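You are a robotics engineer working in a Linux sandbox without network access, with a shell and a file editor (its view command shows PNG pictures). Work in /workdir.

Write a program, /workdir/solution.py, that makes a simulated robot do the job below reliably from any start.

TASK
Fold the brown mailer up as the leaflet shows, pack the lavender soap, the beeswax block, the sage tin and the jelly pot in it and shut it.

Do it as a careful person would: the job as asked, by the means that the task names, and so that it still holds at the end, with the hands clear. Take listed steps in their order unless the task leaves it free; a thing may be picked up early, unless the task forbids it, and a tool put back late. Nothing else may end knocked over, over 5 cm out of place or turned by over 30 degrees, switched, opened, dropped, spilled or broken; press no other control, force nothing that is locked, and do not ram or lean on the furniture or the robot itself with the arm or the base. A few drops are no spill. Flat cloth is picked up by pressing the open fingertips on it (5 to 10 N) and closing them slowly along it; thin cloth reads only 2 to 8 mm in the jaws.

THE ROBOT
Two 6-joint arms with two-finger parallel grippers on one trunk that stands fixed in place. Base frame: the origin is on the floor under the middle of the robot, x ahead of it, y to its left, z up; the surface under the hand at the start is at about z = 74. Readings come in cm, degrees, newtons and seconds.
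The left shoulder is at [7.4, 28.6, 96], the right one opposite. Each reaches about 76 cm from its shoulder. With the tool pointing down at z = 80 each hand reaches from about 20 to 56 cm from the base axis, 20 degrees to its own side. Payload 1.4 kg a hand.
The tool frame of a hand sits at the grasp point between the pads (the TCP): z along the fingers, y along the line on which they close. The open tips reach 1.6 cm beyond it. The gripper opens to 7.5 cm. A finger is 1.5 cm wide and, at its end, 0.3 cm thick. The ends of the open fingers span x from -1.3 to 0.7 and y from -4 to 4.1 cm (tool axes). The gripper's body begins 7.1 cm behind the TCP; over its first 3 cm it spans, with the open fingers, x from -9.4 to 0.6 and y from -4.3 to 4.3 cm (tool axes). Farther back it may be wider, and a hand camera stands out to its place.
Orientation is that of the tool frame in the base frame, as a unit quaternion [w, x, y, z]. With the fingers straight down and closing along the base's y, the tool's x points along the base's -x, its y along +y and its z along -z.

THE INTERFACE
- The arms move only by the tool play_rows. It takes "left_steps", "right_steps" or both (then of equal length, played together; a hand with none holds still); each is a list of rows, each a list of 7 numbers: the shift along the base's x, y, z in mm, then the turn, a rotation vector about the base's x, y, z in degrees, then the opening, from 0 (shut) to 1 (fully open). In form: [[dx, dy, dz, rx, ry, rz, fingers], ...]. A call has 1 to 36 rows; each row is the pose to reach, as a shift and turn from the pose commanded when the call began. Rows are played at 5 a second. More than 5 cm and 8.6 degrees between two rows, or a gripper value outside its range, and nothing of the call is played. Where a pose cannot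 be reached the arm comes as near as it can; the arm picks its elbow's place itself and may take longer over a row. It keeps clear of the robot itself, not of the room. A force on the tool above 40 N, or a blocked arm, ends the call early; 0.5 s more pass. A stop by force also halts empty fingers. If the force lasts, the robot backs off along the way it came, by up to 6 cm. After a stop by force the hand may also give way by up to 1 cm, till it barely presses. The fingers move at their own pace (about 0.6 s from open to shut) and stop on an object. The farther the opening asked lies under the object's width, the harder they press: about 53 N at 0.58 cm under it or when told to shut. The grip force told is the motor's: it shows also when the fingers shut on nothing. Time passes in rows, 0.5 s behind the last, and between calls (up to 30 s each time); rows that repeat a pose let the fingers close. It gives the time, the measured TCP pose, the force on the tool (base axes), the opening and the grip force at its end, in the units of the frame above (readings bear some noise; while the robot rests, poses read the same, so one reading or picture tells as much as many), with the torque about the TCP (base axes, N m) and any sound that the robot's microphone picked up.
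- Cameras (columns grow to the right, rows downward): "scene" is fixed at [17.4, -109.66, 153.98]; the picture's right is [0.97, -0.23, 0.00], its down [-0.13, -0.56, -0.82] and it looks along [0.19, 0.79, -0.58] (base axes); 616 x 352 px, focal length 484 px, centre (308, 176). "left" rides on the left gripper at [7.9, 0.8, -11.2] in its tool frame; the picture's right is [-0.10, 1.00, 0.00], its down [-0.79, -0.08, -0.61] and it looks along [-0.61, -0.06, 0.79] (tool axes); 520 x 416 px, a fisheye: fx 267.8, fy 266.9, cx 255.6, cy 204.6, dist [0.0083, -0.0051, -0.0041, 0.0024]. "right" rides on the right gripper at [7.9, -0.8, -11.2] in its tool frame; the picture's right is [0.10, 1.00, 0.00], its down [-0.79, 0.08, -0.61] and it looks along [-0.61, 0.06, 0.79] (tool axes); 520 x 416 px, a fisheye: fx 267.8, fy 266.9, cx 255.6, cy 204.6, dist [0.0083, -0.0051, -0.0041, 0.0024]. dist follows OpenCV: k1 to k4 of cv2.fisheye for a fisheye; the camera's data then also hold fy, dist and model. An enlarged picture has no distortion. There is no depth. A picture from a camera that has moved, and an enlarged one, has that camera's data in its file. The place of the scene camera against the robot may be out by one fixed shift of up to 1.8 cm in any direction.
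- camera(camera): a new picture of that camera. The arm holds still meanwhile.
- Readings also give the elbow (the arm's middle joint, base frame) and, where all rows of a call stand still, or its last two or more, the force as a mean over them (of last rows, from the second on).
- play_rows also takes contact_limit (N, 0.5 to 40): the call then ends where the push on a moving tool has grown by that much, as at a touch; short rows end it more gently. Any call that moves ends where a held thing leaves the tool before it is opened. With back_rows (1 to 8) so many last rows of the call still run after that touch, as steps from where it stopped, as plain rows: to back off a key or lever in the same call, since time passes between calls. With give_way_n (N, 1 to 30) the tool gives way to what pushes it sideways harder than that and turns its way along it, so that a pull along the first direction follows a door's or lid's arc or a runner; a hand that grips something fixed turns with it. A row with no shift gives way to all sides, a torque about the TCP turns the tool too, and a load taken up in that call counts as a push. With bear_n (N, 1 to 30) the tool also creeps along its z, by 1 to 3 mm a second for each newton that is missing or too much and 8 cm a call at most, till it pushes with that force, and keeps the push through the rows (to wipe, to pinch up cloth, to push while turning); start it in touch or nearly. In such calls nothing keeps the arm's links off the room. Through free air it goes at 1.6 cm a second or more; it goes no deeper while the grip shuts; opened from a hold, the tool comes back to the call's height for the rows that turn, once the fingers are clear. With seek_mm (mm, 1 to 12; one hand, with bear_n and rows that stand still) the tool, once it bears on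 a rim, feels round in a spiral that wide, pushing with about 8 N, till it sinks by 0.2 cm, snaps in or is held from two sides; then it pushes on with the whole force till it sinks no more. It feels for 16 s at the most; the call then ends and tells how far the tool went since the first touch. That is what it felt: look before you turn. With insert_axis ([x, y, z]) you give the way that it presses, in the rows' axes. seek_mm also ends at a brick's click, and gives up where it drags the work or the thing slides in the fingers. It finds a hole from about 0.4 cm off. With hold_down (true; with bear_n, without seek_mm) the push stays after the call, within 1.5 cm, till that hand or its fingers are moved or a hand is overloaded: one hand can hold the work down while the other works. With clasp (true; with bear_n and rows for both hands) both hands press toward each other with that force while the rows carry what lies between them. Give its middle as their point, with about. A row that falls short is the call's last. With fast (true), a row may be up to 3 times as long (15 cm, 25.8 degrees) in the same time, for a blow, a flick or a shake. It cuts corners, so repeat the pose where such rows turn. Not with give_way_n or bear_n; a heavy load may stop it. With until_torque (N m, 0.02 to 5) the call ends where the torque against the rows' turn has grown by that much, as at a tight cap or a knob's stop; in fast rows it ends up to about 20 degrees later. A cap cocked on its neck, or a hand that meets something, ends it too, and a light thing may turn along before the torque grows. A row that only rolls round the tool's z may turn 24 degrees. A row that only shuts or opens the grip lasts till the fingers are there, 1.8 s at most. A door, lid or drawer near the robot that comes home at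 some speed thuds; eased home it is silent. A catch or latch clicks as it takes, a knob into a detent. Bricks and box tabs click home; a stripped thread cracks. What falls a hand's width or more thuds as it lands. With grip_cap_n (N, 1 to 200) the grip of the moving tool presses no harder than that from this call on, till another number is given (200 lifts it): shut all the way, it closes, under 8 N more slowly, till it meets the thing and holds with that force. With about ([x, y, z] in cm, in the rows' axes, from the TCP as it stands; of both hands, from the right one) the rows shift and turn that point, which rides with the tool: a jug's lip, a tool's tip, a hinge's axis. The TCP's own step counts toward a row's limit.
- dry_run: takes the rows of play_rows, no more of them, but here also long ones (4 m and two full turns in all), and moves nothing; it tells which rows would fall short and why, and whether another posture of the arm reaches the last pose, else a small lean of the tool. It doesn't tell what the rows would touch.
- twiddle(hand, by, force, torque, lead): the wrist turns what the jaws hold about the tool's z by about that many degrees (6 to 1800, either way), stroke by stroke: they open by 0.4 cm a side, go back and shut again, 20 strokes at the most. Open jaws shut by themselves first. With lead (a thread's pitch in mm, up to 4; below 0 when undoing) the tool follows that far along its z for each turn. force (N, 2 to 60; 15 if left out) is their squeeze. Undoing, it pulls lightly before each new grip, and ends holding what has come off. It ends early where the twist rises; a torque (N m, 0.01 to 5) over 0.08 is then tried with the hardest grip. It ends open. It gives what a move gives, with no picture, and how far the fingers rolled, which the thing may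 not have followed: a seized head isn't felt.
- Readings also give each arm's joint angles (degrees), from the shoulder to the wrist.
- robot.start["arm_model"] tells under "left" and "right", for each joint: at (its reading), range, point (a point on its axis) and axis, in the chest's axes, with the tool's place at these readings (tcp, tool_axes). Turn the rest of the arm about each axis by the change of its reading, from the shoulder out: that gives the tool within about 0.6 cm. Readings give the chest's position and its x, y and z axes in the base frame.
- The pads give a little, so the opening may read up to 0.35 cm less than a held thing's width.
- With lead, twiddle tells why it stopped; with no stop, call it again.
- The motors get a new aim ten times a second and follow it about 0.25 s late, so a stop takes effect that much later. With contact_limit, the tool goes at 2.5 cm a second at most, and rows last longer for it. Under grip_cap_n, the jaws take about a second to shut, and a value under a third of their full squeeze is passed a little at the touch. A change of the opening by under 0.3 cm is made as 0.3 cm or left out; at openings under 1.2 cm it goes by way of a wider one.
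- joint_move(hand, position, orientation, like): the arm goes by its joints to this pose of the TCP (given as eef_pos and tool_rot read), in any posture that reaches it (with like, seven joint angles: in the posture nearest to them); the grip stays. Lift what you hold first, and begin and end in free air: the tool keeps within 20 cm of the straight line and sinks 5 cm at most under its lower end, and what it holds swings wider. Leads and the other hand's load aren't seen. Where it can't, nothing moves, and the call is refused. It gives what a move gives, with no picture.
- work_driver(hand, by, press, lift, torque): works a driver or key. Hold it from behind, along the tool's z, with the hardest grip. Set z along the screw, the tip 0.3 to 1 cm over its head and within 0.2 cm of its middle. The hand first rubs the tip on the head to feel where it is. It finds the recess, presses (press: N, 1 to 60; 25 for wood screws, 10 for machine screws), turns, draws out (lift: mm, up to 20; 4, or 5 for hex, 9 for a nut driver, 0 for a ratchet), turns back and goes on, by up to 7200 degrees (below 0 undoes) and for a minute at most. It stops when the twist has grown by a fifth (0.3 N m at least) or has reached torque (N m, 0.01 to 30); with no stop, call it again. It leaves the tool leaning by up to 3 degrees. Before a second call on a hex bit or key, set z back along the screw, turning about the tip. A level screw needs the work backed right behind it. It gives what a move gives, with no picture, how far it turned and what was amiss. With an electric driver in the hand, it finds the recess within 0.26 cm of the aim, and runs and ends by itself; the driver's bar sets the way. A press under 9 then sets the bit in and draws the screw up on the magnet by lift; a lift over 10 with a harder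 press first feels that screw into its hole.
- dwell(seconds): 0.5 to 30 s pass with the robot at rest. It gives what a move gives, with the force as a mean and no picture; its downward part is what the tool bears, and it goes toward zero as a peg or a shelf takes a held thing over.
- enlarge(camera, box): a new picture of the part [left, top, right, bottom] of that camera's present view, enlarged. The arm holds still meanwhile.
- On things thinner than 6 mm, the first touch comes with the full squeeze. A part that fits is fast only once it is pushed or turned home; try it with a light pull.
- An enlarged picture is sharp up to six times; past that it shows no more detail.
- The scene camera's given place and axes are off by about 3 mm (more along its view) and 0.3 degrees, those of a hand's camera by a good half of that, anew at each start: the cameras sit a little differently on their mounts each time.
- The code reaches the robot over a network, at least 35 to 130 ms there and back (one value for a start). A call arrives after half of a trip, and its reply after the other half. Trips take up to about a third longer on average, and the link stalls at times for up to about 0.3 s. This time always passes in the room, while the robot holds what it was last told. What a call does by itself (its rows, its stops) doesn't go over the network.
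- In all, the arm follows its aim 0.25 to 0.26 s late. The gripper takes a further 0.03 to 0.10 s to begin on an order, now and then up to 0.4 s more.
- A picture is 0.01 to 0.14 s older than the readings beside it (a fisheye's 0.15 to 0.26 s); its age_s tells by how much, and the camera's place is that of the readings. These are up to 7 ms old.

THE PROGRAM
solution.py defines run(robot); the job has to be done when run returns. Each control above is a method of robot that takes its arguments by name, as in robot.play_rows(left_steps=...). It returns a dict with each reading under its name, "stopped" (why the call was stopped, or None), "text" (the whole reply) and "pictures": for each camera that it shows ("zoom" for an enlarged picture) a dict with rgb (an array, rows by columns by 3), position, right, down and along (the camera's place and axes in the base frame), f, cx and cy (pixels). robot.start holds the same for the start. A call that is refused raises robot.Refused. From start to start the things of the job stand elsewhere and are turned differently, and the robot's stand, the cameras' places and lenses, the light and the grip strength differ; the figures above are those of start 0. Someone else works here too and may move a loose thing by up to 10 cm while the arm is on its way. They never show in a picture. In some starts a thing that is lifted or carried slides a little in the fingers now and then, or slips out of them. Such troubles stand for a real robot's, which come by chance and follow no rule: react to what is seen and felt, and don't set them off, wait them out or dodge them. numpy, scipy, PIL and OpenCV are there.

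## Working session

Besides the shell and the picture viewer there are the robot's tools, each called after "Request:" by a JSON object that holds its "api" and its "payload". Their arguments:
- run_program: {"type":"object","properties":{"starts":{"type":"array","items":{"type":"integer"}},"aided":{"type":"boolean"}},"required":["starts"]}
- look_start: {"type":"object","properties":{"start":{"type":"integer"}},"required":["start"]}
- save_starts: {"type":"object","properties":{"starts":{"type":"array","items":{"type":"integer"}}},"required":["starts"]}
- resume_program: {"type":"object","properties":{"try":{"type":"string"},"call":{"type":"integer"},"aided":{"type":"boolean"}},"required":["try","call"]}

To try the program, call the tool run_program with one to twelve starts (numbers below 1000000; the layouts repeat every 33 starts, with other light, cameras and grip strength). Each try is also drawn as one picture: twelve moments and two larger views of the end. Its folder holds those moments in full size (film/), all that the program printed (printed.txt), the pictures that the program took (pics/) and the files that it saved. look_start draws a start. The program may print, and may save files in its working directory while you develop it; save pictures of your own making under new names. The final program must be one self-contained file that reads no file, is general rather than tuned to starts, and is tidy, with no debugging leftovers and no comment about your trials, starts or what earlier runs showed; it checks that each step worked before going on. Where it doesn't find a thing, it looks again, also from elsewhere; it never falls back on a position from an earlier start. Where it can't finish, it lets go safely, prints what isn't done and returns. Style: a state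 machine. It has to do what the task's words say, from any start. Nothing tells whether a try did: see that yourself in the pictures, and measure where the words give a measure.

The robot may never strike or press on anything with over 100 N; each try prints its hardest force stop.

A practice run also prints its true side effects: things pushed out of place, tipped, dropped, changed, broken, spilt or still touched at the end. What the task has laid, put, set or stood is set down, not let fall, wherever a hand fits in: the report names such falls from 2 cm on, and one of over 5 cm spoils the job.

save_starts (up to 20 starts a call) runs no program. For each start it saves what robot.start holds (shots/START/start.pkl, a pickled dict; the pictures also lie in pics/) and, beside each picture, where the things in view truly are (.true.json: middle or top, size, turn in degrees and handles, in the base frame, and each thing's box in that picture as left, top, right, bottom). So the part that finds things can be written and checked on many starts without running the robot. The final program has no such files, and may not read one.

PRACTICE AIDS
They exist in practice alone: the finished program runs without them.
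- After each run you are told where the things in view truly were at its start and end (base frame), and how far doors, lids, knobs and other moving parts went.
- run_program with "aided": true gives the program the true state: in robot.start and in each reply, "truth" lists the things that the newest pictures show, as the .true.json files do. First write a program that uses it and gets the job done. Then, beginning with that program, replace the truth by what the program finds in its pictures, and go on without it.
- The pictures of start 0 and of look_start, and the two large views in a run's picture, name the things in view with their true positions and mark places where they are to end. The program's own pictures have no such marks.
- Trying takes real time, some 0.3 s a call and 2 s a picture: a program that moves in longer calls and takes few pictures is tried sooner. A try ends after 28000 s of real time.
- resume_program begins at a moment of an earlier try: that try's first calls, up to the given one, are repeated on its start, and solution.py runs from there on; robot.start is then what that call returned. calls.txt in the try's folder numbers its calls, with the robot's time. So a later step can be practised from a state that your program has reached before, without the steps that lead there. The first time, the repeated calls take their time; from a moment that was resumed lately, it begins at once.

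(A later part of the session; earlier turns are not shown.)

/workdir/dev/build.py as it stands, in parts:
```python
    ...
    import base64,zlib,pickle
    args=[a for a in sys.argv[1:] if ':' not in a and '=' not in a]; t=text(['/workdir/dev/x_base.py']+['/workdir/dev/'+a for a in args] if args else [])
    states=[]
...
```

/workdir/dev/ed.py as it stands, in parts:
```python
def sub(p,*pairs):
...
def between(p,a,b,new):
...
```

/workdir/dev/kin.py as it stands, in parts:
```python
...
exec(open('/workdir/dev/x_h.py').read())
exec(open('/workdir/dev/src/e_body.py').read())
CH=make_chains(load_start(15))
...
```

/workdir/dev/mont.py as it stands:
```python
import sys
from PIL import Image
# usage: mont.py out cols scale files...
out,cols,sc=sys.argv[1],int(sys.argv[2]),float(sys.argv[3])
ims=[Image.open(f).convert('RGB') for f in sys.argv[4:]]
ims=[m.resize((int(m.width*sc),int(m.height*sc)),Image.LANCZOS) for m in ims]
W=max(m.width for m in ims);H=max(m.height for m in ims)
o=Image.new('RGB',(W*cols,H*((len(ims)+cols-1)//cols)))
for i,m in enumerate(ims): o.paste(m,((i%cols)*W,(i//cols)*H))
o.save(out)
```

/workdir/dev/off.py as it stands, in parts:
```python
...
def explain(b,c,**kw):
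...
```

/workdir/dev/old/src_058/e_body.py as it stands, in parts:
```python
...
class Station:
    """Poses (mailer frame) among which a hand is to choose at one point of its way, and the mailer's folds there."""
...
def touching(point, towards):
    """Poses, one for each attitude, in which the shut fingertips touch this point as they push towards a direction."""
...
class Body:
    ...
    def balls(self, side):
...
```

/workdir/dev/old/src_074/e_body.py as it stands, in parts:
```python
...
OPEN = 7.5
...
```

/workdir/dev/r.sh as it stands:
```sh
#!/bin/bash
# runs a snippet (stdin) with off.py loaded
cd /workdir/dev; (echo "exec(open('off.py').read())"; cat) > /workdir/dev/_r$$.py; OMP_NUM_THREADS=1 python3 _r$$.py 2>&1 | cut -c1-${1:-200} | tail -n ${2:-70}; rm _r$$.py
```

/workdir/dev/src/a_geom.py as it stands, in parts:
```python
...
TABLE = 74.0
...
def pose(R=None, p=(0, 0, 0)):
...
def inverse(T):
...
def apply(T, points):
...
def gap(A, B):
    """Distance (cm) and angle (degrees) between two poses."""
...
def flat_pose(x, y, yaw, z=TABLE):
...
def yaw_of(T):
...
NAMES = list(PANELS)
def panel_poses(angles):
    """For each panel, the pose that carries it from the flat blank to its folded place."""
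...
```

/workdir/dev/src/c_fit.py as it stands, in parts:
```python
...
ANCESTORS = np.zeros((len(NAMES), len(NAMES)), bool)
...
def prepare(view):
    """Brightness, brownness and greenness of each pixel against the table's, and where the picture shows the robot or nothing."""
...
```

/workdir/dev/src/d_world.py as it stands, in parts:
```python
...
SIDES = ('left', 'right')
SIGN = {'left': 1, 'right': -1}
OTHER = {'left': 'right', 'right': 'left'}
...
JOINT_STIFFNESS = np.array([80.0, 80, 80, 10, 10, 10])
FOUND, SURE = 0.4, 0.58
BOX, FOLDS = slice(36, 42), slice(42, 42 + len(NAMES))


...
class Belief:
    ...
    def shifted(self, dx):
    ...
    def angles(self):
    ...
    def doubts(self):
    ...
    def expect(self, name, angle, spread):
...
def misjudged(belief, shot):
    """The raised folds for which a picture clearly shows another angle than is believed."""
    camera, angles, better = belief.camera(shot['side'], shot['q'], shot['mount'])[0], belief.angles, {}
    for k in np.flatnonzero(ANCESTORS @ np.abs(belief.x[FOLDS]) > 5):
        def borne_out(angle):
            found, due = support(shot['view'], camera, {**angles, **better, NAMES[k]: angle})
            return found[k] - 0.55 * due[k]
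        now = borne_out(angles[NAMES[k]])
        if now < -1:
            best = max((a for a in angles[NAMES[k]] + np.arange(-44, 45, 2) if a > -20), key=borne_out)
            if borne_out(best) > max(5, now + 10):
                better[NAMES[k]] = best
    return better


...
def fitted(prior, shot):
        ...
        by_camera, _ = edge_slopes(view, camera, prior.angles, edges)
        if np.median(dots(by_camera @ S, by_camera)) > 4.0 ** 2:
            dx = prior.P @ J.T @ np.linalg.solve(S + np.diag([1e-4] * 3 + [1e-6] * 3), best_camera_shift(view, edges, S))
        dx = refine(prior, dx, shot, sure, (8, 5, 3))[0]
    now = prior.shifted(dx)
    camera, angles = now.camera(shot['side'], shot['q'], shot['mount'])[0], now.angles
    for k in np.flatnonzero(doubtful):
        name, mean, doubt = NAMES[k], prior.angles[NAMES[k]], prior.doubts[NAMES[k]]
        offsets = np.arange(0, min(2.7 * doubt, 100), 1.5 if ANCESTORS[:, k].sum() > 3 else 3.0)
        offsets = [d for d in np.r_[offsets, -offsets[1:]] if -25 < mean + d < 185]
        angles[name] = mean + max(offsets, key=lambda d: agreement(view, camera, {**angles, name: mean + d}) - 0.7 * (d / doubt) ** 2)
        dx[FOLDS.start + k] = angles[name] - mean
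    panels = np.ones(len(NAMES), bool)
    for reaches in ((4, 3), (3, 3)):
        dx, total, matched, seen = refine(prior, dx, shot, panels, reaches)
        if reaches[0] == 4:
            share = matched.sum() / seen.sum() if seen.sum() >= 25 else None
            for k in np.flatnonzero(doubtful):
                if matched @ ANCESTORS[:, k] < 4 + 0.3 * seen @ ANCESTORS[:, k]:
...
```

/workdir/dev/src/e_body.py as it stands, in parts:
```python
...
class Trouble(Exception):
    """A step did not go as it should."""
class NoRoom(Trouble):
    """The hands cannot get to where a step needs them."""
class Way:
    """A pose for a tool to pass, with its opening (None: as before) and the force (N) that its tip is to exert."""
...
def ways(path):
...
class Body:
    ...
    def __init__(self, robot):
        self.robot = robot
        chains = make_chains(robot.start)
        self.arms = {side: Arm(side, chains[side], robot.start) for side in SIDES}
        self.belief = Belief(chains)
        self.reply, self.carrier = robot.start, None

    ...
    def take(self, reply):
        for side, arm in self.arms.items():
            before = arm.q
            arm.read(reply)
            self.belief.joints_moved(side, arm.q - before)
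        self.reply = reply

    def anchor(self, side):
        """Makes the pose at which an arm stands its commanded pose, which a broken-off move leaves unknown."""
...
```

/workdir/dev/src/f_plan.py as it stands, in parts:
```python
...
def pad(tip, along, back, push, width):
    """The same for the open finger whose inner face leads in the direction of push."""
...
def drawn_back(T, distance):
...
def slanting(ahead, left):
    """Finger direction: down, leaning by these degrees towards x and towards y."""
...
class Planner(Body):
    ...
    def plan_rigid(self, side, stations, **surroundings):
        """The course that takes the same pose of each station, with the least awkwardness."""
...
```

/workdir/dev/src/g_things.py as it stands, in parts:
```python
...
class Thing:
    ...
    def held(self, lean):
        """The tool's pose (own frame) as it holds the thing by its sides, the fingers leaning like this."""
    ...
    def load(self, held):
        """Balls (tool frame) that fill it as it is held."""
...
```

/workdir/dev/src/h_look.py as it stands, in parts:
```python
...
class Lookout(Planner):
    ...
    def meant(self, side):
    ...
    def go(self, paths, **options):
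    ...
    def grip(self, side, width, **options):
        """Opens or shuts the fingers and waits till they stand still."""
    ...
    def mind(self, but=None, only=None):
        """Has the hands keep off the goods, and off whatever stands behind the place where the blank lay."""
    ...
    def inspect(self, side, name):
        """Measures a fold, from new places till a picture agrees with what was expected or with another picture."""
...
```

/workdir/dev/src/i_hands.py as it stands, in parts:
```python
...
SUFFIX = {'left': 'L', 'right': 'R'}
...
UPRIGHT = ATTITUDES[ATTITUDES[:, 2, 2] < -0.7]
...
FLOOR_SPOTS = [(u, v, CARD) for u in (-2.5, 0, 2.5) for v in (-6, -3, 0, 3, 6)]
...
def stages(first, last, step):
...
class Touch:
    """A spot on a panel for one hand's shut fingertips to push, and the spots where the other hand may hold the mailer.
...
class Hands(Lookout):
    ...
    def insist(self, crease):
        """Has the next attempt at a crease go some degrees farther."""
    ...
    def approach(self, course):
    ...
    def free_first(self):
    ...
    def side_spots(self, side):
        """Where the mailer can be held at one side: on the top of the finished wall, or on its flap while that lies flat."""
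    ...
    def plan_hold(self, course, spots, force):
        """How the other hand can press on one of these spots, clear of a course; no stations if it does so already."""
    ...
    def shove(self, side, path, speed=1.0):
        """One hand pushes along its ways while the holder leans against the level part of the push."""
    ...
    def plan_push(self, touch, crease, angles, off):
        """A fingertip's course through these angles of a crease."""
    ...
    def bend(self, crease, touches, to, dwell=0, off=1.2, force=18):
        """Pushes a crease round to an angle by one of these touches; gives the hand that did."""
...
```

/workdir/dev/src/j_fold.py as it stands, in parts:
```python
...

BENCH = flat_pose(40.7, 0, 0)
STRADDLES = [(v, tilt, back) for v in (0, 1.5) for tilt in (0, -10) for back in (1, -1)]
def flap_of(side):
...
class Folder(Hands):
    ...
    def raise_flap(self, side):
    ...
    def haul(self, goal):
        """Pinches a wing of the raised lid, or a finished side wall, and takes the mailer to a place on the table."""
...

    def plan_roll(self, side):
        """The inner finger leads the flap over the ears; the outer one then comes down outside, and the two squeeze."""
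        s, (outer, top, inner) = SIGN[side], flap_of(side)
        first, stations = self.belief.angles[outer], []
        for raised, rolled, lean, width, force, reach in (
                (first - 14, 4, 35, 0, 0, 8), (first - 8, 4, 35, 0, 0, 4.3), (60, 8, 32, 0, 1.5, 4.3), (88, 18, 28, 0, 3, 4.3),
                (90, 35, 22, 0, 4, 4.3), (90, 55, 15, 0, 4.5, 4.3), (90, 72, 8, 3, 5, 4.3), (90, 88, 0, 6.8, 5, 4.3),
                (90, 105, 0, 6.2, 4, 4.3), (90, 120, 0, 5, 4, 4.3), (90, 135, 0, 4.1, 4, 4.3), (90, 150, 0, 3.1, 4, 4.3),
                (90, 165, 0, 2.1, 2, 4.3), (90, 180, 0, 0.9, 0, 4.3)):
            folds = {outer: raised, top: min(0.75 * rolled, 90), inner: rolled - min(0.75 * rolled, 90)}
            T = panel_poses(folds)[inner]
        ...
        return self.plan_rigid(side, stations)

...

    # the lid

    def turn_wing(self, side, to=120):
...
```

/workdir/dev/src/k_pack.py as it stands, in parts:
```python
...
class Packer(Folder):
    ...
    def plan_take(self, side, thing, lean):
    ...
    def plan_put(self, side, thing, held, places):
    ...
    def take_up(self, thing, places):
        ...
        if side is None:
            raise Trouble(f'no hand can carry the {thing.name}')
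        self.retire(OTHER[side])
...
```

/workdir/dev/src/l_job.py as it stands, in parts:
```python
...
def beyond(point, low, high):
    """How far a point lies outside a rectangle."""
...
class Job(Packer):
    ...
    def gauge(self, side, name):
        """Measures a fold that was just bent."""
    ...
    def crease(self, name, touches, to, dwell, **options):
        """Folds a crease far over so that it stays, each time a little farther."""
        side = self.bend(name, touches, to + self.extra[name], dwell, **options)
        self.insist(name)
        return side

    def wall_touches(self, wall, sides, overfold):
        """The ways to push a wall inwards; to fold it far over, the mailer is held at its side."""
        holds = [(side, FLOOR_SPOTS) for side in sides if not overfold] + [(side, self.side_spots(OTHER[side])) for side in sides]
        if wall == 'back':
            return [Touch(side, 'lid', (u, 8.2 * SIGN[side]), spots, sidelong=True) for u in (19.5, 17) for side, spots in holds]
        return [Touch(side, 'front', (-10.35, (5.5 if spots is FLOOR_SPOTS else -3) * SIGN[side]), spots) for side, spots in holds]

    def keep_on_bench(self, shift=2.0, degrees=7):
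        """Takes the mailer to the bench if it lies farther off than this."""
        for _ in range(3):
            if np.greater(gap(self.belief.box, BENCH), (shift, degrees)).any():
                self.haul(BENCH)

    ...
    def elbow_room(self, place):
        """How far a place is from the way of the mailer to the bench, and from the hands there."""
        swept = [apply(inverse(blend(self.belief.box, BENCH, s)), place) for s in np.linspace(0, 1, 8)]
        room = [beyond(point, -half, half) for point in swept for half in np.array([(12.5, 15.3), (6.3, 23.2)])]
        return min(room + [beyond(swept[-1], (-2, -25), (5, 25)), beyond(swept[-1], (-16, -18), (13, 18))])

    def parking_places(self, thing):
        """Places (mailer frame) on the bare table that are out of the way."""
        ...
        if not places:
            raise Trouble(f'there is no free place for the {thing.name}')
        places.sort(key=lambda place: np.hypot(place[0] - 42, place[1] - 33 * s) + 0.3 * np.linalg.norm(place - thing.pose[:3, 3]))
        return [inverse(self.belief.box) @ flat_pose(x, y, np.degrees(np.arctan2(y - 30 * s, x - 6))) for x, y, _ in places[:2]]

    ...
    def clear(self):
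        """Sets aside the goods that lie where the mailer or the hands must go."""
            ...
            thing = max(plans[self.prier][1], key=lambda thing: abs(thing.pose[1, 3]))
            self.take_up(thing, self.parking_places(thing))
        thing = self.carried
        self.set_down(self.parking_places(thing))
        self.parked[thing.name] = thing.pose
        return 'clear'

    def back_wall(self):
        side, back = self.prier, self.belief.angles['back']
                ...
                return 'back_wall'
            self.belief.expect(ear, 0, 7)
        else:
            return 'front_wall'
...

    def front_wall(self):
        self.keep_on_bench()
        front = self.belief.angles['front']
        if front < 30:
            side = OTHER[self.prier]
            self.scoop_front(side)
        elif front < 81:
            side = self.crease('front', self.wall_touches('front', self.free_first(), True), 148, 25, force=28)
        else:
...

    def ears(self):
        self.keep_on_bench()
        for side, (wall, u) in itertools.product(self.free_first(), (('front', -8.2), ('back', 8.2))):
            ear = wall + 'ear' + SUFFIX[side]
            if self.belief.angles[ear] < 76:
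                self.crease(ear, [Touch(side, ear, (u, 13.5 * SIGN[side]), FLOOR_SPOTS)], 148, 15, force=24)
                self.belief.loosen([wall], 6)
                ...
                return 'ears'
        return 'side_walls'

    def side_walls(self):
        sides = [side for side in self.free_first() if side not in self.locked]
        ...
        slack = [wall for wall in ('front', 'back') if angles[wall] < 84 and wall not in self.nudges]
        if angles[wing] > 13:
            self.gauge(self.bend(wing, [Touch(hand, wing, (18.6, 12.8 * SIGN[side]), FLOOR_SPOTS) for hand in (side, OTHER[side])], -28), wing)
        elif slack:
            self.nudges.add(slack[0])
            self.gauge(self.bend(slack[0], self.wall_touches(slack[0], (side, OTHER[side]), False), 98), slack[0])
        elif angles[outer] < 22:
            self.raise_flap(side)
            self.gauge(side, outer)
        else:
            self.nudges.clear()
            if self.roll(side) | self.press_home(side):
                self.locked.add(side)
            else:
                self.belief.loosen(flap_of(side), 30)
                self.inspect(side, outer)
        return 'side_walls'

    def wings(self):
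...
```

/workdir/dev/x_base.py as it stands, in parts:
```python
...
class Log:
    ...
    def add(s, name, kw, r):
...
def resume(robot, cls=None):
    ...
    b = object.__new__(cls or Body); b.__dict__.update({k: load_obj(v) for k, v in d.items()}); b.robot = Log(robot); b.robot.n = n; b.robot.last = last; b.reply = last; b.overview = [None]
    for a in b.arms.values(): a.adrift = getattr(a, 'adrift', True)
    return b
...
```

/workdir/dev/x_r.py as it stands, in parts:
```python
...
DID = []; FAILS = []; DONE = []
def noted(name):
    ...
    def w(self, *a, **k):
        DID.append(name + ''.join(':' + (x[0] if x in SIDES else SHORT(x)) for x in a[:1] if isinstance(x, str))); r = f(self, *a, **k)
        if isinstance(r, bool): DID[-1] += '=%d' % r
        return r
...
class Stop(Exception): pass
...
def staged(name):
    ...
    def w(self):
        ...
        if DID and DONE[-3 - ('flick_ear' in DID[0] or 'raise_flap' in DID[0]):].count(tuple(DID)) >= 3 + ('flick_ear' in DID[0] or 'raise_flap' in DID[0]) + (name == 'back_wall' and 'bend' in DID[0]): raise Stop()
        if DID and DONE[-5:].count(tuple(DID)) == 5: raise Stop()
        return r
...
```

```bash
cd /workdir/dev; cat src/g_things.py | sed -n 1,139p | grep -n -A16 "def settings\|def held"; ./r.sh <<'E'
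b=load('081_start23',38); t=[t for t in b.things if 'soap' in t.name][0]; print([(x.name,x.pose[:2,3],round(yaw_of(x.pose))) for x in b.things],b.belief.box[:2,3],yaw_of(b.belief.box))
b.mind(but=t)
for lean in (25,35,15,45,0):
    c=b.plan_take('right',t,lean); print(lean,c.cost); explain(b,c)
E
grep -A3 "#38" /workdir/runs/081_start23/say.txt | head; tail -5 /workdir/runs/081_start23/brief.txt | cut -c1-200; tail -8 /workdir/runs/081_start29/brief.txt | cut -c1-200
```

```text
108:    def held(self, lean):
109-        """The tool's pose (own frame) as it holds the thing by its sides, the fingers leaning like this."""
110-        along = leaning(0, lean)
111-        tip = self.size[2] / 2 * Z + 0.7 * along
112-        tip[2] = max(tip[2], 0.5 + 0.6 * abs(along[0]))
113-        return hand(tip, along, -X)
114-
115-    def load(self, held):
116-        """Balls (tool frame) that fill it as it is held."""
117-        radius = self.size[2] / 2 + 0.3
118-        reach = np.maximum(self.size[:2] / 2 - 0.7 * radius, 0)
119-        centres = [(x * reach[0], y * reach[1], self.size[2] / 2) for x in (-1, 0, 1) for y in (-1, 1)]
120-        return np.c_[apply(inverse(held), centres), np.full(6, radius)]
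121-
122:    def settings(self):
123-        """The ways in which it can be taken up or set down, turned and a little tilted, and how bad each is."""
124-        yaws = range(0, 360, 15 if self.round else 180)
125-        tilts = [(X, 0)] + [(X, a * s) for a in (6, 12, 17, 24, 30) for s in (1, -1)] + [(Y, 8), (Y, -8)]
126-        poses = [pose(turn(Z, yaw) @ turn(axis, tilt), abs(np.radians(tilt)) * (self.size[1::-1] @ axis[:2]) / 2 * Z)
127-                 for yaw in yaws for axis, tilt in tilts]
128-        return np.array(poses), np.array([(tilt / 20) ** 2 for _ in yaws for _, tilt in tilts])
129-
130-
131-def make_things():
132-    jar, lid = prism_edges(circle(3.95), 0.1, 3.0), prism_edges(circle(4.2), 3.0, 3.85)
133-    band, bar = prism_edges(oblong(2.95, 4.3), 0.1, 2.38), prism_edges(oblong(6.8, 4.2), 0.1, 2.3)
134-    ends = band[:, 2:4, 0] != 0
135-    return [Thing('jelly pot', (4.3, 4.3, 3.9), 0.45, plum, painted(jar[jar[:, 3, 2] != 0], 2, 3), np.vstack([jar[jar[:, 3, 2] < 1], lid[lid[:, 3, 2] > -1]])),
136-            Thing('sage tin', (4.9, 4.9, 2.4), 0.25, sage, prism_edges(circle(4.75), 0.08, 2.38)),
137-            Thing('lavender soap', (7.0, 4.4, 2.4), 0.25, lavender,
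138-                  np.vstack([band[~ends.any(axis=1)], painted(band[ends[:, 0]], 3, 2), painted(band[ends[:, 1]], 2, 3)]), bar[np.abs(bar[:, 0, 0]) > 1.5]),
[('jelly pot', array([ 35.9, -50.8]), -95), ('sage tin', array([30.4, 12.1]), 0), ('lavender soap', array([ 26.6, -41.1]), 23), ('beeswax block', array([40.1, 25.6]), -89)] [ 35.7 -15.2] -21.615131982
25 28.692400807698508
    (-1 38 c-148) q [-45  33 121  45  55 -68] room 43 free 1.8/0.4 at [  3.8 -31.9   2.3] plate -0.2  dis 2.2 cost 28.7
    (-1 38 c-148) q [-45  27 119  53  55 -68] room 34 free 10.8/1.3 at [ -4.6 -39.3  13. ] plate -0.2  dis 0.0 cost 26.4
35 244.682146376777
    (9 44 c-155) q [-50  32 125  41  48 -72] room 45 free 4.8/1.3 at [ -6.2 -39.3   7. ] plate -1.7  dis 2.2 cost 244.7
    (9 44 c-155) q [-50  25 124  49  48 -72] room 38 free 8.8/1.3 at [ -6.2 -39.3  11. ] plate -1.7  dis 0.0 cost 242.4
15 3.6005179851755758
    (-31 11 c51) q [-39  39 112  63  90 112] room 5 free 1.2/0.3 at [  3.4 -31.6   1.5] plate 5.5  dis 2.2 cost 3.6
    (-31 11 c51) q [-39  33 110  71  90 112] room 5 free 10.5/1.3 at [  2.8 -36.1  11.7] plate 5.5  dis 0.0 cost 1.4
45 544.7345902437994
    (32 37 c-141) q [-51  16 154   1  45 -70] room 21 free 2.4/1.3 at [ -8.7 -37.7   4.6] plate -2.2  dis 0.1 cost 544.7
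    (32 37 c-141) q [-51   5 151  15  45 -70] room 23 free 6.4/1.3 at [ -8.7 -37.7   8.6] plate -2.2  dis 0.0 cost 544.6
0 0.23790145797171908
    (-5 -5 c-135) q [-17  27 129  31  95 -42] room 45 free 5.5/1.3 at [  5.4 -18.8   7. ] plate 3.9  dis 0.2 cost 0.2
    (-5 -5 c-135) q [-17  20 127  40  95 -42] room 47 free 9.5/1.3 at [  5.4 -18.8  11. ] plate 4.3  dis 0.0 cost 0.1
#38 set_down<clear r[13.7 -33.5 5.1] lag[-0.1 -0. 0.1] F[1 0 -1] w6.3 | 
#14 clear | POT [35.7 -50.6 75.9]
STATE 38 at call 38
#38 clear !! #38 Tro no hand can carry the lavender soap @ take_up | 
#40 reach_for<loosen_hands l[-23.8 43.3 27.4] lag[-0.1 -0.1 0.] F[-1 -2 -1] w0.0 | 
#42 reach_for<loosen_hands r[12.8 -31.5 10.3] lag[-0. 0.1 0.3] F[-1 0 -1] w6.3 | 
   #49 look l 0.97 [ 35.3 -15.3] -23.2 
--
#38 recover | 
STATE 49 at call 49
#60 recover | 
#71 clear !! #71 Tro no hand can carry the lavender soap @ take_up | 
#71 recover | 
#82 clear !! #82 Tro no hand can carry the lavender soap @ take_up | 
END #82 cpu 11 real 124
#135 back_wall bend:back | back 36 wR 14
#153 back_wall bend:back | back 90 beL -19(b0) beR -19
#174 front_wall haul scoop_front:l !! #191 Tro the left hand did not get to [26.7  6.  81.1] @ bring<scoop_front | BOX 40.1 0.5 1 beL -19(b0)
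#191 recover | beL -19(b0)
#201 front_wall scoop_front:l !! #203 Tro the left hand did not get to [26.6  6.1 81.1] @ bring<scoop_front | beL -19(b0)
#203 recover | beL -19(b0)
#214 front_wall scoop_front:l !! #215 Tro the left hand did not get to [26.8  6.2 81.1] @ bring<scoop_front | beL -19(b0)
END #215 cpu 35 real 565
```

```bash
cd /workdir/dev; ./r.sh <<'E'
b=load('081_start23',38); t=[t for t in b.things if 'soap' in t.name][0]; b.mind(but=t)
s=-1
others = [o.pose[:3, 3] for o in b.things if o is not t]
for place in np.array([(x, y * s, TABLE) for x in range(27, 61, 3) for y in range(30, 55, 3)]):
    near = apply(inverse(b.belief.box), place) * (1, SIGN[b.prier], 1)
    if cdist([place], others).min() > 9.5 and b.elbow_room(place) > 6 and beyond(near, (4, 10), (27, 29)) > 4:
        x,y,_=place; P=[inverse(b.belief.box) @ flat_pose(x, y, np.degrees(np.arctan2(y - 30 * s, x - 6)))]
        print(place[:2],[round(b.plan_put('right',t,t.held(l),P).cost,1) for l in (0,15,25)],end='; ')
print(b.prier)
E
python3 mont.py m.png 2 1 /workdir/shots/23/pics/000_scene.png $(ls /workdir/runs/081_start23/film/* | tail -1)
```

```text
[ 54. -54.] [np.float64(inf), np.float64(0.1), np.float64(0.0)]; [ 57. -30.] [np.float64(0.2), np.float64(0.0), np.float64(0.0)]; [ 57. -48.] [np.float64(inf), np.float64(0.1), np.float64(0.0)]; [ 57.
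```

View /workdir/dev/m.png

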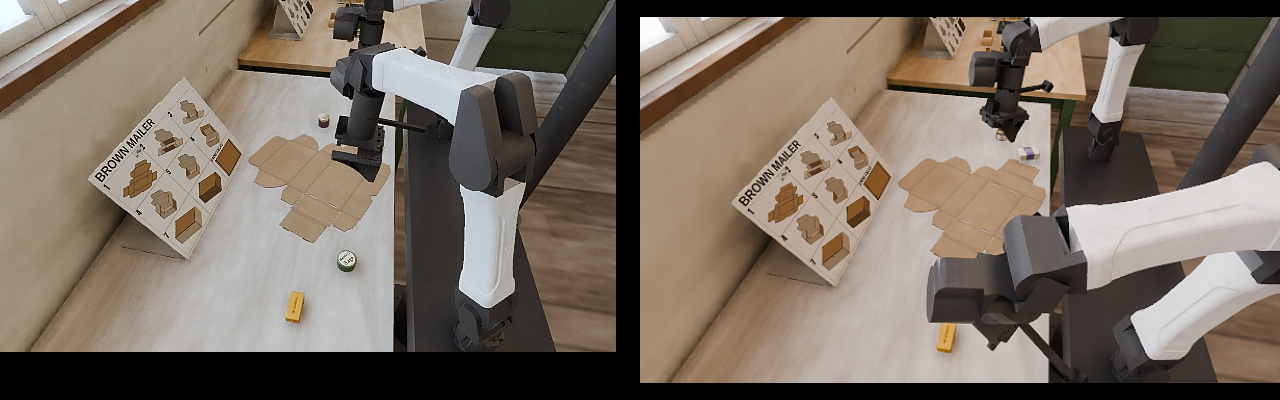

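```bash
cd /workdir/dev; grep -n -A10 "^def agreement" src/c_fit.py; python3 - <<'E'
from ed import *
sub('d_world.py',
("FOUND, SURE = 0.4, 0.58\n","FOUND, SURE = 0.4, 0.58\nAT_REST = {name: (-60 if 'ear' in name else -25, 120) for name in NAMES}\n"),
("best = max((a for a in angles[NAMES[k]] + np.arange(-44, 45, 2) if a > -20), key=borne_out)","best = max(np.unique(np.clip(angles[NAMES[k]] + np.arange(-44, 45, 2), *AT_REST[NAMES[k]])), key=borne_out)"),
("""        offsets = np.arange(0, min(2.7 * doubt, 100), 1.5 if ANCESTORS[:, k].sum() > 3 else 3.0)
        offsets = [d for d in np.r_[offsets, -offsets[1:]] if -25 < mean + d < 185]
""","""        offsets = np.arange(0, 2.7 * doubt if doubt < 30 else 150, 1.5 if ANCESTORS[:, k].sum() > 3 else 3.0)
        offsets = np.unique(np.clip(mean + np.r_[offsets, -offsets], *AT_REST[name])) - mean
"""),
("- 0.7 * (d / doubt) ** 2)","- 0.7 * min(d ** 2 / doubt ** 2, 7))"))
sub('e_body.py',("self.reply, self.carrier = robot.start, None","self.reply, self.carrier, self.clicks = robot.start, None, 0"),
("        self.reply = reply\n","        self.reply = reply\n        self.clicks += reply['text'].count('click')\n"))
sub('k_pack.py',("raise Trouble(f'no hand can carry","raise NoRoom(f'no hand can carry"))
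between('j_fold.py',"    def plan_roll(self, side):","    # the lid\n",'''    def rolling(self, side, raised, rolled, force, reach=4.3, slack=0.0):
        """The inner finger on a side flap that is raised and rolled by these angles."""
        s, (outer, top, inner) = SIGN[side], flap_of(side)
        folds = {outer: raised, top: min(0.75 * rolled, 90), inner: rolled - min(0.75 * rolled, 90)}
        lean = np.interp(raised + rolled, (40, 106, 178), (35, 28, 0)) if rolled < 85 else 90 - raised
        width = (np.interp(rolled, (55, 72, 88, 105, 120, 180), (0, 3, 6.8, 6.2, 5.1, 0.9)) + slack) * (max(raised, rolled) > 85)
        T = panel_poses(folds)[inner]
        push = force * (T[:3, 2] - s * T[:3, 1] * np.interp(raised + rolled, (150, 200), (0.4, 0)))
        poses = [pad(apply(T, (u, s * (16.81 + reach), -0.15)) - s * slack / 2 * Y, slanting(ahead, -lean * s), -X, s * Y, min(width, OPEN))
                 for u in (-1.5, -0.5, 0.5) for ahead in (16, 22, 28, 34, 40)]
        return Station(poses, min(width, OPEN), push, folds, (outer, top, inner, 'frontear' + SUFFIX[side], 'backear' + SUFFIX[side]))

    def plan_roll(self, side):
        """The inner finger leads the flap over the ears; the outer one then comes down outside, and the two squeeze."""
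        raised, top, inner = (self.belief.angles[name] for name in flap_of(side))
        rolled = np.clip(top + inner, 4, 165)
        if rolled < 85:
            stations = [self.rolling(side, raised - 14, rolled, 0, reach=8), self.rolling(side, raised - 8, rolled, 0)]
        else:
            stations = [self.rolling(side, raised, rolled, 0, slack=1.5) for _ in range(2)]
            stations[0].poses = drawn_back(stations[0].poses, 7.0)
        stations += [self.rolling(side, (raised + 85) / 2, rolled + 4, 1.5), self.rolling(side, 88, rolled + 14, 3)]
        stations += [self.rolling(side, 90, a, np.interp(a, (35, 80, 105, 150, 180), (4, 5, 4, 4, 0)))
                     for a in (35, 55, 72, 88, 105, 120, 135, 150, 165, 180) if a > rolled + 14]
        return self.plan_rigid(side, stations)

    def roll(self, side):
        """Rolls a side wall over the ears, squeezes it and drags its tabs down till they click."""
        course = self.prepare([(partial(self.plan_roll, side), spots) for spots in (FLOOR_SPOTS, self.side_spots(OTHER[side]))])
        clicks = self.clicks
        self.shove(side, course.ways[1:], speed=0.8)
        self.busy.add(side)
        self.grip(side, 0)
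        for push in (0, 12, 18, 24):
            if self.clicks == clicks:
                self.go({side: Way(course.ways[-1].T, 0, -push * Z)}, speed=0.8, hold=5, grip_cap_n=9)
        self.go({side: course.ways[-1].T})
        self.grip(side, 3.0)
        self.go({side: shifted(self.meant(side), 7.5 * Z)}, speed=1.5, grip_cap_n=200)
        self.busy.discard(side)

    def sprang_open(self, side):
        """Looks whether a side wall has come unrolled."""
        outer, top, inner = flap_of(side)
        for name, angle, spread in ((outer, 48, 6), (top, 30, 2), (inner, 35, 25)):
            self.belief.expect(name, angle, spread)
        return self.inspect(side, outer) < 75

    def press_home(self, side):
        """Presses on the top of a rolled wall."""
        for name in flap_of(side):
            self.belief.expect(name, 90, 2.5)
        poses = touching(np.array([0.7, 9.35 * SIGN[side], 6.7]), -Z, UPRIGHT)
        course = self.plan_rigid(side, [Station(shifted(poses, 2 * Z), dislike=3 * (1 + poses[:, 2, 2])), Station(poses, push=-19 * Z)],
                                 others=self.balls(OTHER[side]))
        above, down = course.ways
        self.approach(course)
        self.go({side: [down.T, down]}, speed=0.7, hold=2)
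        self.go({side: [down.T, above]})

''')
sub('j_fold.py',("BENCH = flat_pose(40.7, 0, 0)","BENCH, FAR_BENCH = flat_pose(40.7, 0, 0), flat_pose(43.5, 0, 0)"))
sub('l_job.py',("for u in (19.5, 17) for","for u in (17, 19.5) for"),
("""    def keep_on_bench(self, shift=2.0, degrees=7):""","""    def keep_on_bench(self, shift=2.0, degrees=7, bench=BENCH):"""),
("""gap(self.belief.box, BENCH), (shift, degrees)).any():
                self.haul(BENCH)""","""gap(self.belief.box, bench), (shift, degrees)).any():
                self.haul(bench)"""),
("""        room = [beyond(point, -half, half) for point in swept for half""","""        room = [beyond(point, -half, half) + 3.5 - i / 2 for i, point in enumerate(swept) for half"""),
("raise Trouble(f'there is no free place","raise NoRoom(f'there is no free place"),
("for x, y, _ in places[:2]]","for x, y, _ in places[:count]]"),
("def parking_places(self, thing):","def parking_places(self, thing, count=5):"),
("""            self.take_up(thing, self.parking_places(thing))
""","""            try:
                self.take_up(thing, self.parking_places(thing))
            except NoRoom:
                self.parked[thing.name] = thing.pose
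                self.mind()
                return 'clear'
"""),
("""        self.insist(name)
        return side
""","""        self.insist(name)
        for ear in NAMES:
            if ear.startswith(name + 'ear'):
                self.belief.expect(ear, -6, 12)
        return side
"""),
("            self.belief.expect(ear, 0, 7)\n",""),
("""        self.keep_on_bench()
        front = self.belief.angles['front']
        if front < 30:
            side = OTHER[self.prier]
""","""        front = self.belief.angles['front']
        if front < 30:
            self.keep_on_bench(1.7, 8, FAR_BENCH)
            side = OTHER[self.prier]
"""),
("""        elif front < 81:
""","""        elif front < 79:
            self.keep_on_bench()
"""),
("""            if self.belief.angles[ear] < 76:
                self.crease(ear, [Touch(side, ear, (u, 13.5""","""            if self.belief.doubts[ear] > 4:
                self.inspect(self.free_first()[0], ear)
            if self.belief.angles[ear] < 76:
                self.crease(ear, [Touch(side, ear, (u, 13.5"""),
("(('front', -8.2), ('back', 8.2))","(('front', -8.4), ('back', 8.6))"))
between('l_job.py',"        if angles[wing] > 13:","        return 'side_walls'\n\n    def wings","""        if angles[wing] > 13:
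            self.gauge(self.bend(wing, [Touch(hand, wing, (18.6, 12.8 * SIGN[side]), FLOOR_SPOTS) for hand in (side, OTHER[side])], -28), wing)
        elif angles[outer] < 22:
            self.raise_flap(side)
            self.gauge(side, outer)
        elif slack:
            self.nudges.add(slack[0])
            self.gauge(self.bend(slack[0], self.wall_touches(slack[0], (side, OTHER[side]), False), 98), slack[0])
        else:
            self.nudges.clear()
            clicks = self.clicks
            self.roll(side)
            if self.clicks > clicks or not self.sprang_open(side):
                self.press_home(side)
            if self.clicks > clicks:
                self.locked.add(side)
""")
sub('/workdir/dev/x_base.py',("    for a in b.arms.values(): a.adrift","    b.clicks = getattr(b, 'clicks', 0)\n    for a in b.arms.values(): a.adrift"))
sub('/workdir/dev/x_r.py',("        if isinstance(r, bool): DID[-1] += '=%d' % r","        if self.clicks > c: DID[-1] += '=%d' % (self.clicks - c)"),
("        DID.append(name + ''.join","        c = self.clicks; DID.append(name + ''.join"),
("        if DID and DONE[-5:].count(tuple(DID)) == 5: raise Stop()","        if DID and (DONE.count(tuple(DID)) == 6 or sum(d[0] == DID[0] for d in DONE if d and d[0][:4] == 'roll') == 3): raise Stop()"))
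E
./r.sh <<'E'
b=load('081_start16',439); b.belief.expect('frontearR',90,1); b.belief.box=BENCH
for back in (70,86):
  b.belief.expect('back',back,1); b.belief.expect('lid',3,1)
  for o,t,i in ((40,2,2),(40,19,20),(52,24,25),(52,39,67),(90,90,90)):
    for n,a in zip(flap_of('left'),(o,t,i)): b.belief.expect(n,a,1)
    c=b.plan_roll('left'); print(back,o,t,i,'%.1f'%c.cost,[round(b.plan_hold(c,s,18).cost,1) for s in (FLOOR_SPOTS,b.side_spots('right'))])
    if c.cost>3: explain(b,c)
for n,a in zip(flap_of('left'),(40,2,2)): b.belief.expect(n,a,1)
for w in ('back','front'):
  b.belief.expect(w,72,1)
  for t in b.wall_touches(w,SIDES,False):
    c=b.plan_push(t,w,stages(70,98,24),1.2); print(w,t.side,t.spot,len(t.holds),'%.1f %.1f'%(c.cost,b.plan_hold(c,t.holds,18).cost))
E
```

```text
156:def agreement(view, camera, angles, reach=2):
157-    """Edges that the picture bears out count for a shape; those that it does not, against."""
158-    edges = visible_edges(view, camera, angles)
159-    s = edge_strength(view, edges, reach)
160-    found = trust_in((s * (1 - 0.04 * np.arange(-reach, reach + 1) ** 2)).max(axis=1, initial=0))
161-    return ((found - np.where(edges['outline'], 0.45, 0.3)) * (s.min(axis=1, initial=1) > 0)).sum()
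162-
163-
164-def best_camera_shift(view, edges, covariance):
165-    """The change of the camera's pose, drawn from its covariance, that best lays the outline on the picture."""
166-    random = np.random.default_rng(0)
70 40 2 2 0.0 [np.float64(0.9), np.float64(0.0)]
70 40 19 20 0.0 [np.float64(1.0), np.float64(0.0)]
70 52 24 25 0.0 [np.float64(1.0), np.float64(0.0)]
70 52 39 67 0.0 [np.float64(0.9), np.float64(0.0)]
70 90 90 90 0.0 [np.float64(0.8), np.float64(0.0)]
86 40 2 2 0.0 [np.float64(1.5), np.float64(0.1)]
86 40 19 20 0.0 [np.float64(1.4), np.float64(0.1)]
86 52 24 25 0.0 [np.float64(1.4), np.float64(0.1)]
86 52 39 67 0.1 [np.float64(1.3), np.float64(0.1)]
86 90 90 90 0.0 [np.float64(1.2), np.float64(0.1)]
back left (17, 8.2) 15 0.4 1.3
back right (17, -8.2) 15 0.4 3.2
back left (17, 8.2) 8 0.4 0.2
back right (17, -8.2) 15 0.4 3.2
back left (19.5, 8.2) 15 0.4 1.3
back right (19.5, -8.2) 15 0.4 3.1
back left (19.5, 8.2) 8 0.4 0.2
back right (19.5, -8.2) 15 0.4 3.1
front left (-10.35, 5.5) 15 0.2 2.7
front right (-10.35, -5.5) 15 0.3 1.0
front left (-10.35, -3) 8 0.2 0.3
front right (-10.35, -5.5) 15 0.3 1.0
```

```bash
cd /workdir/dev; python3 build.py x_t.py x_r.py
```

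```text
(no output)
```

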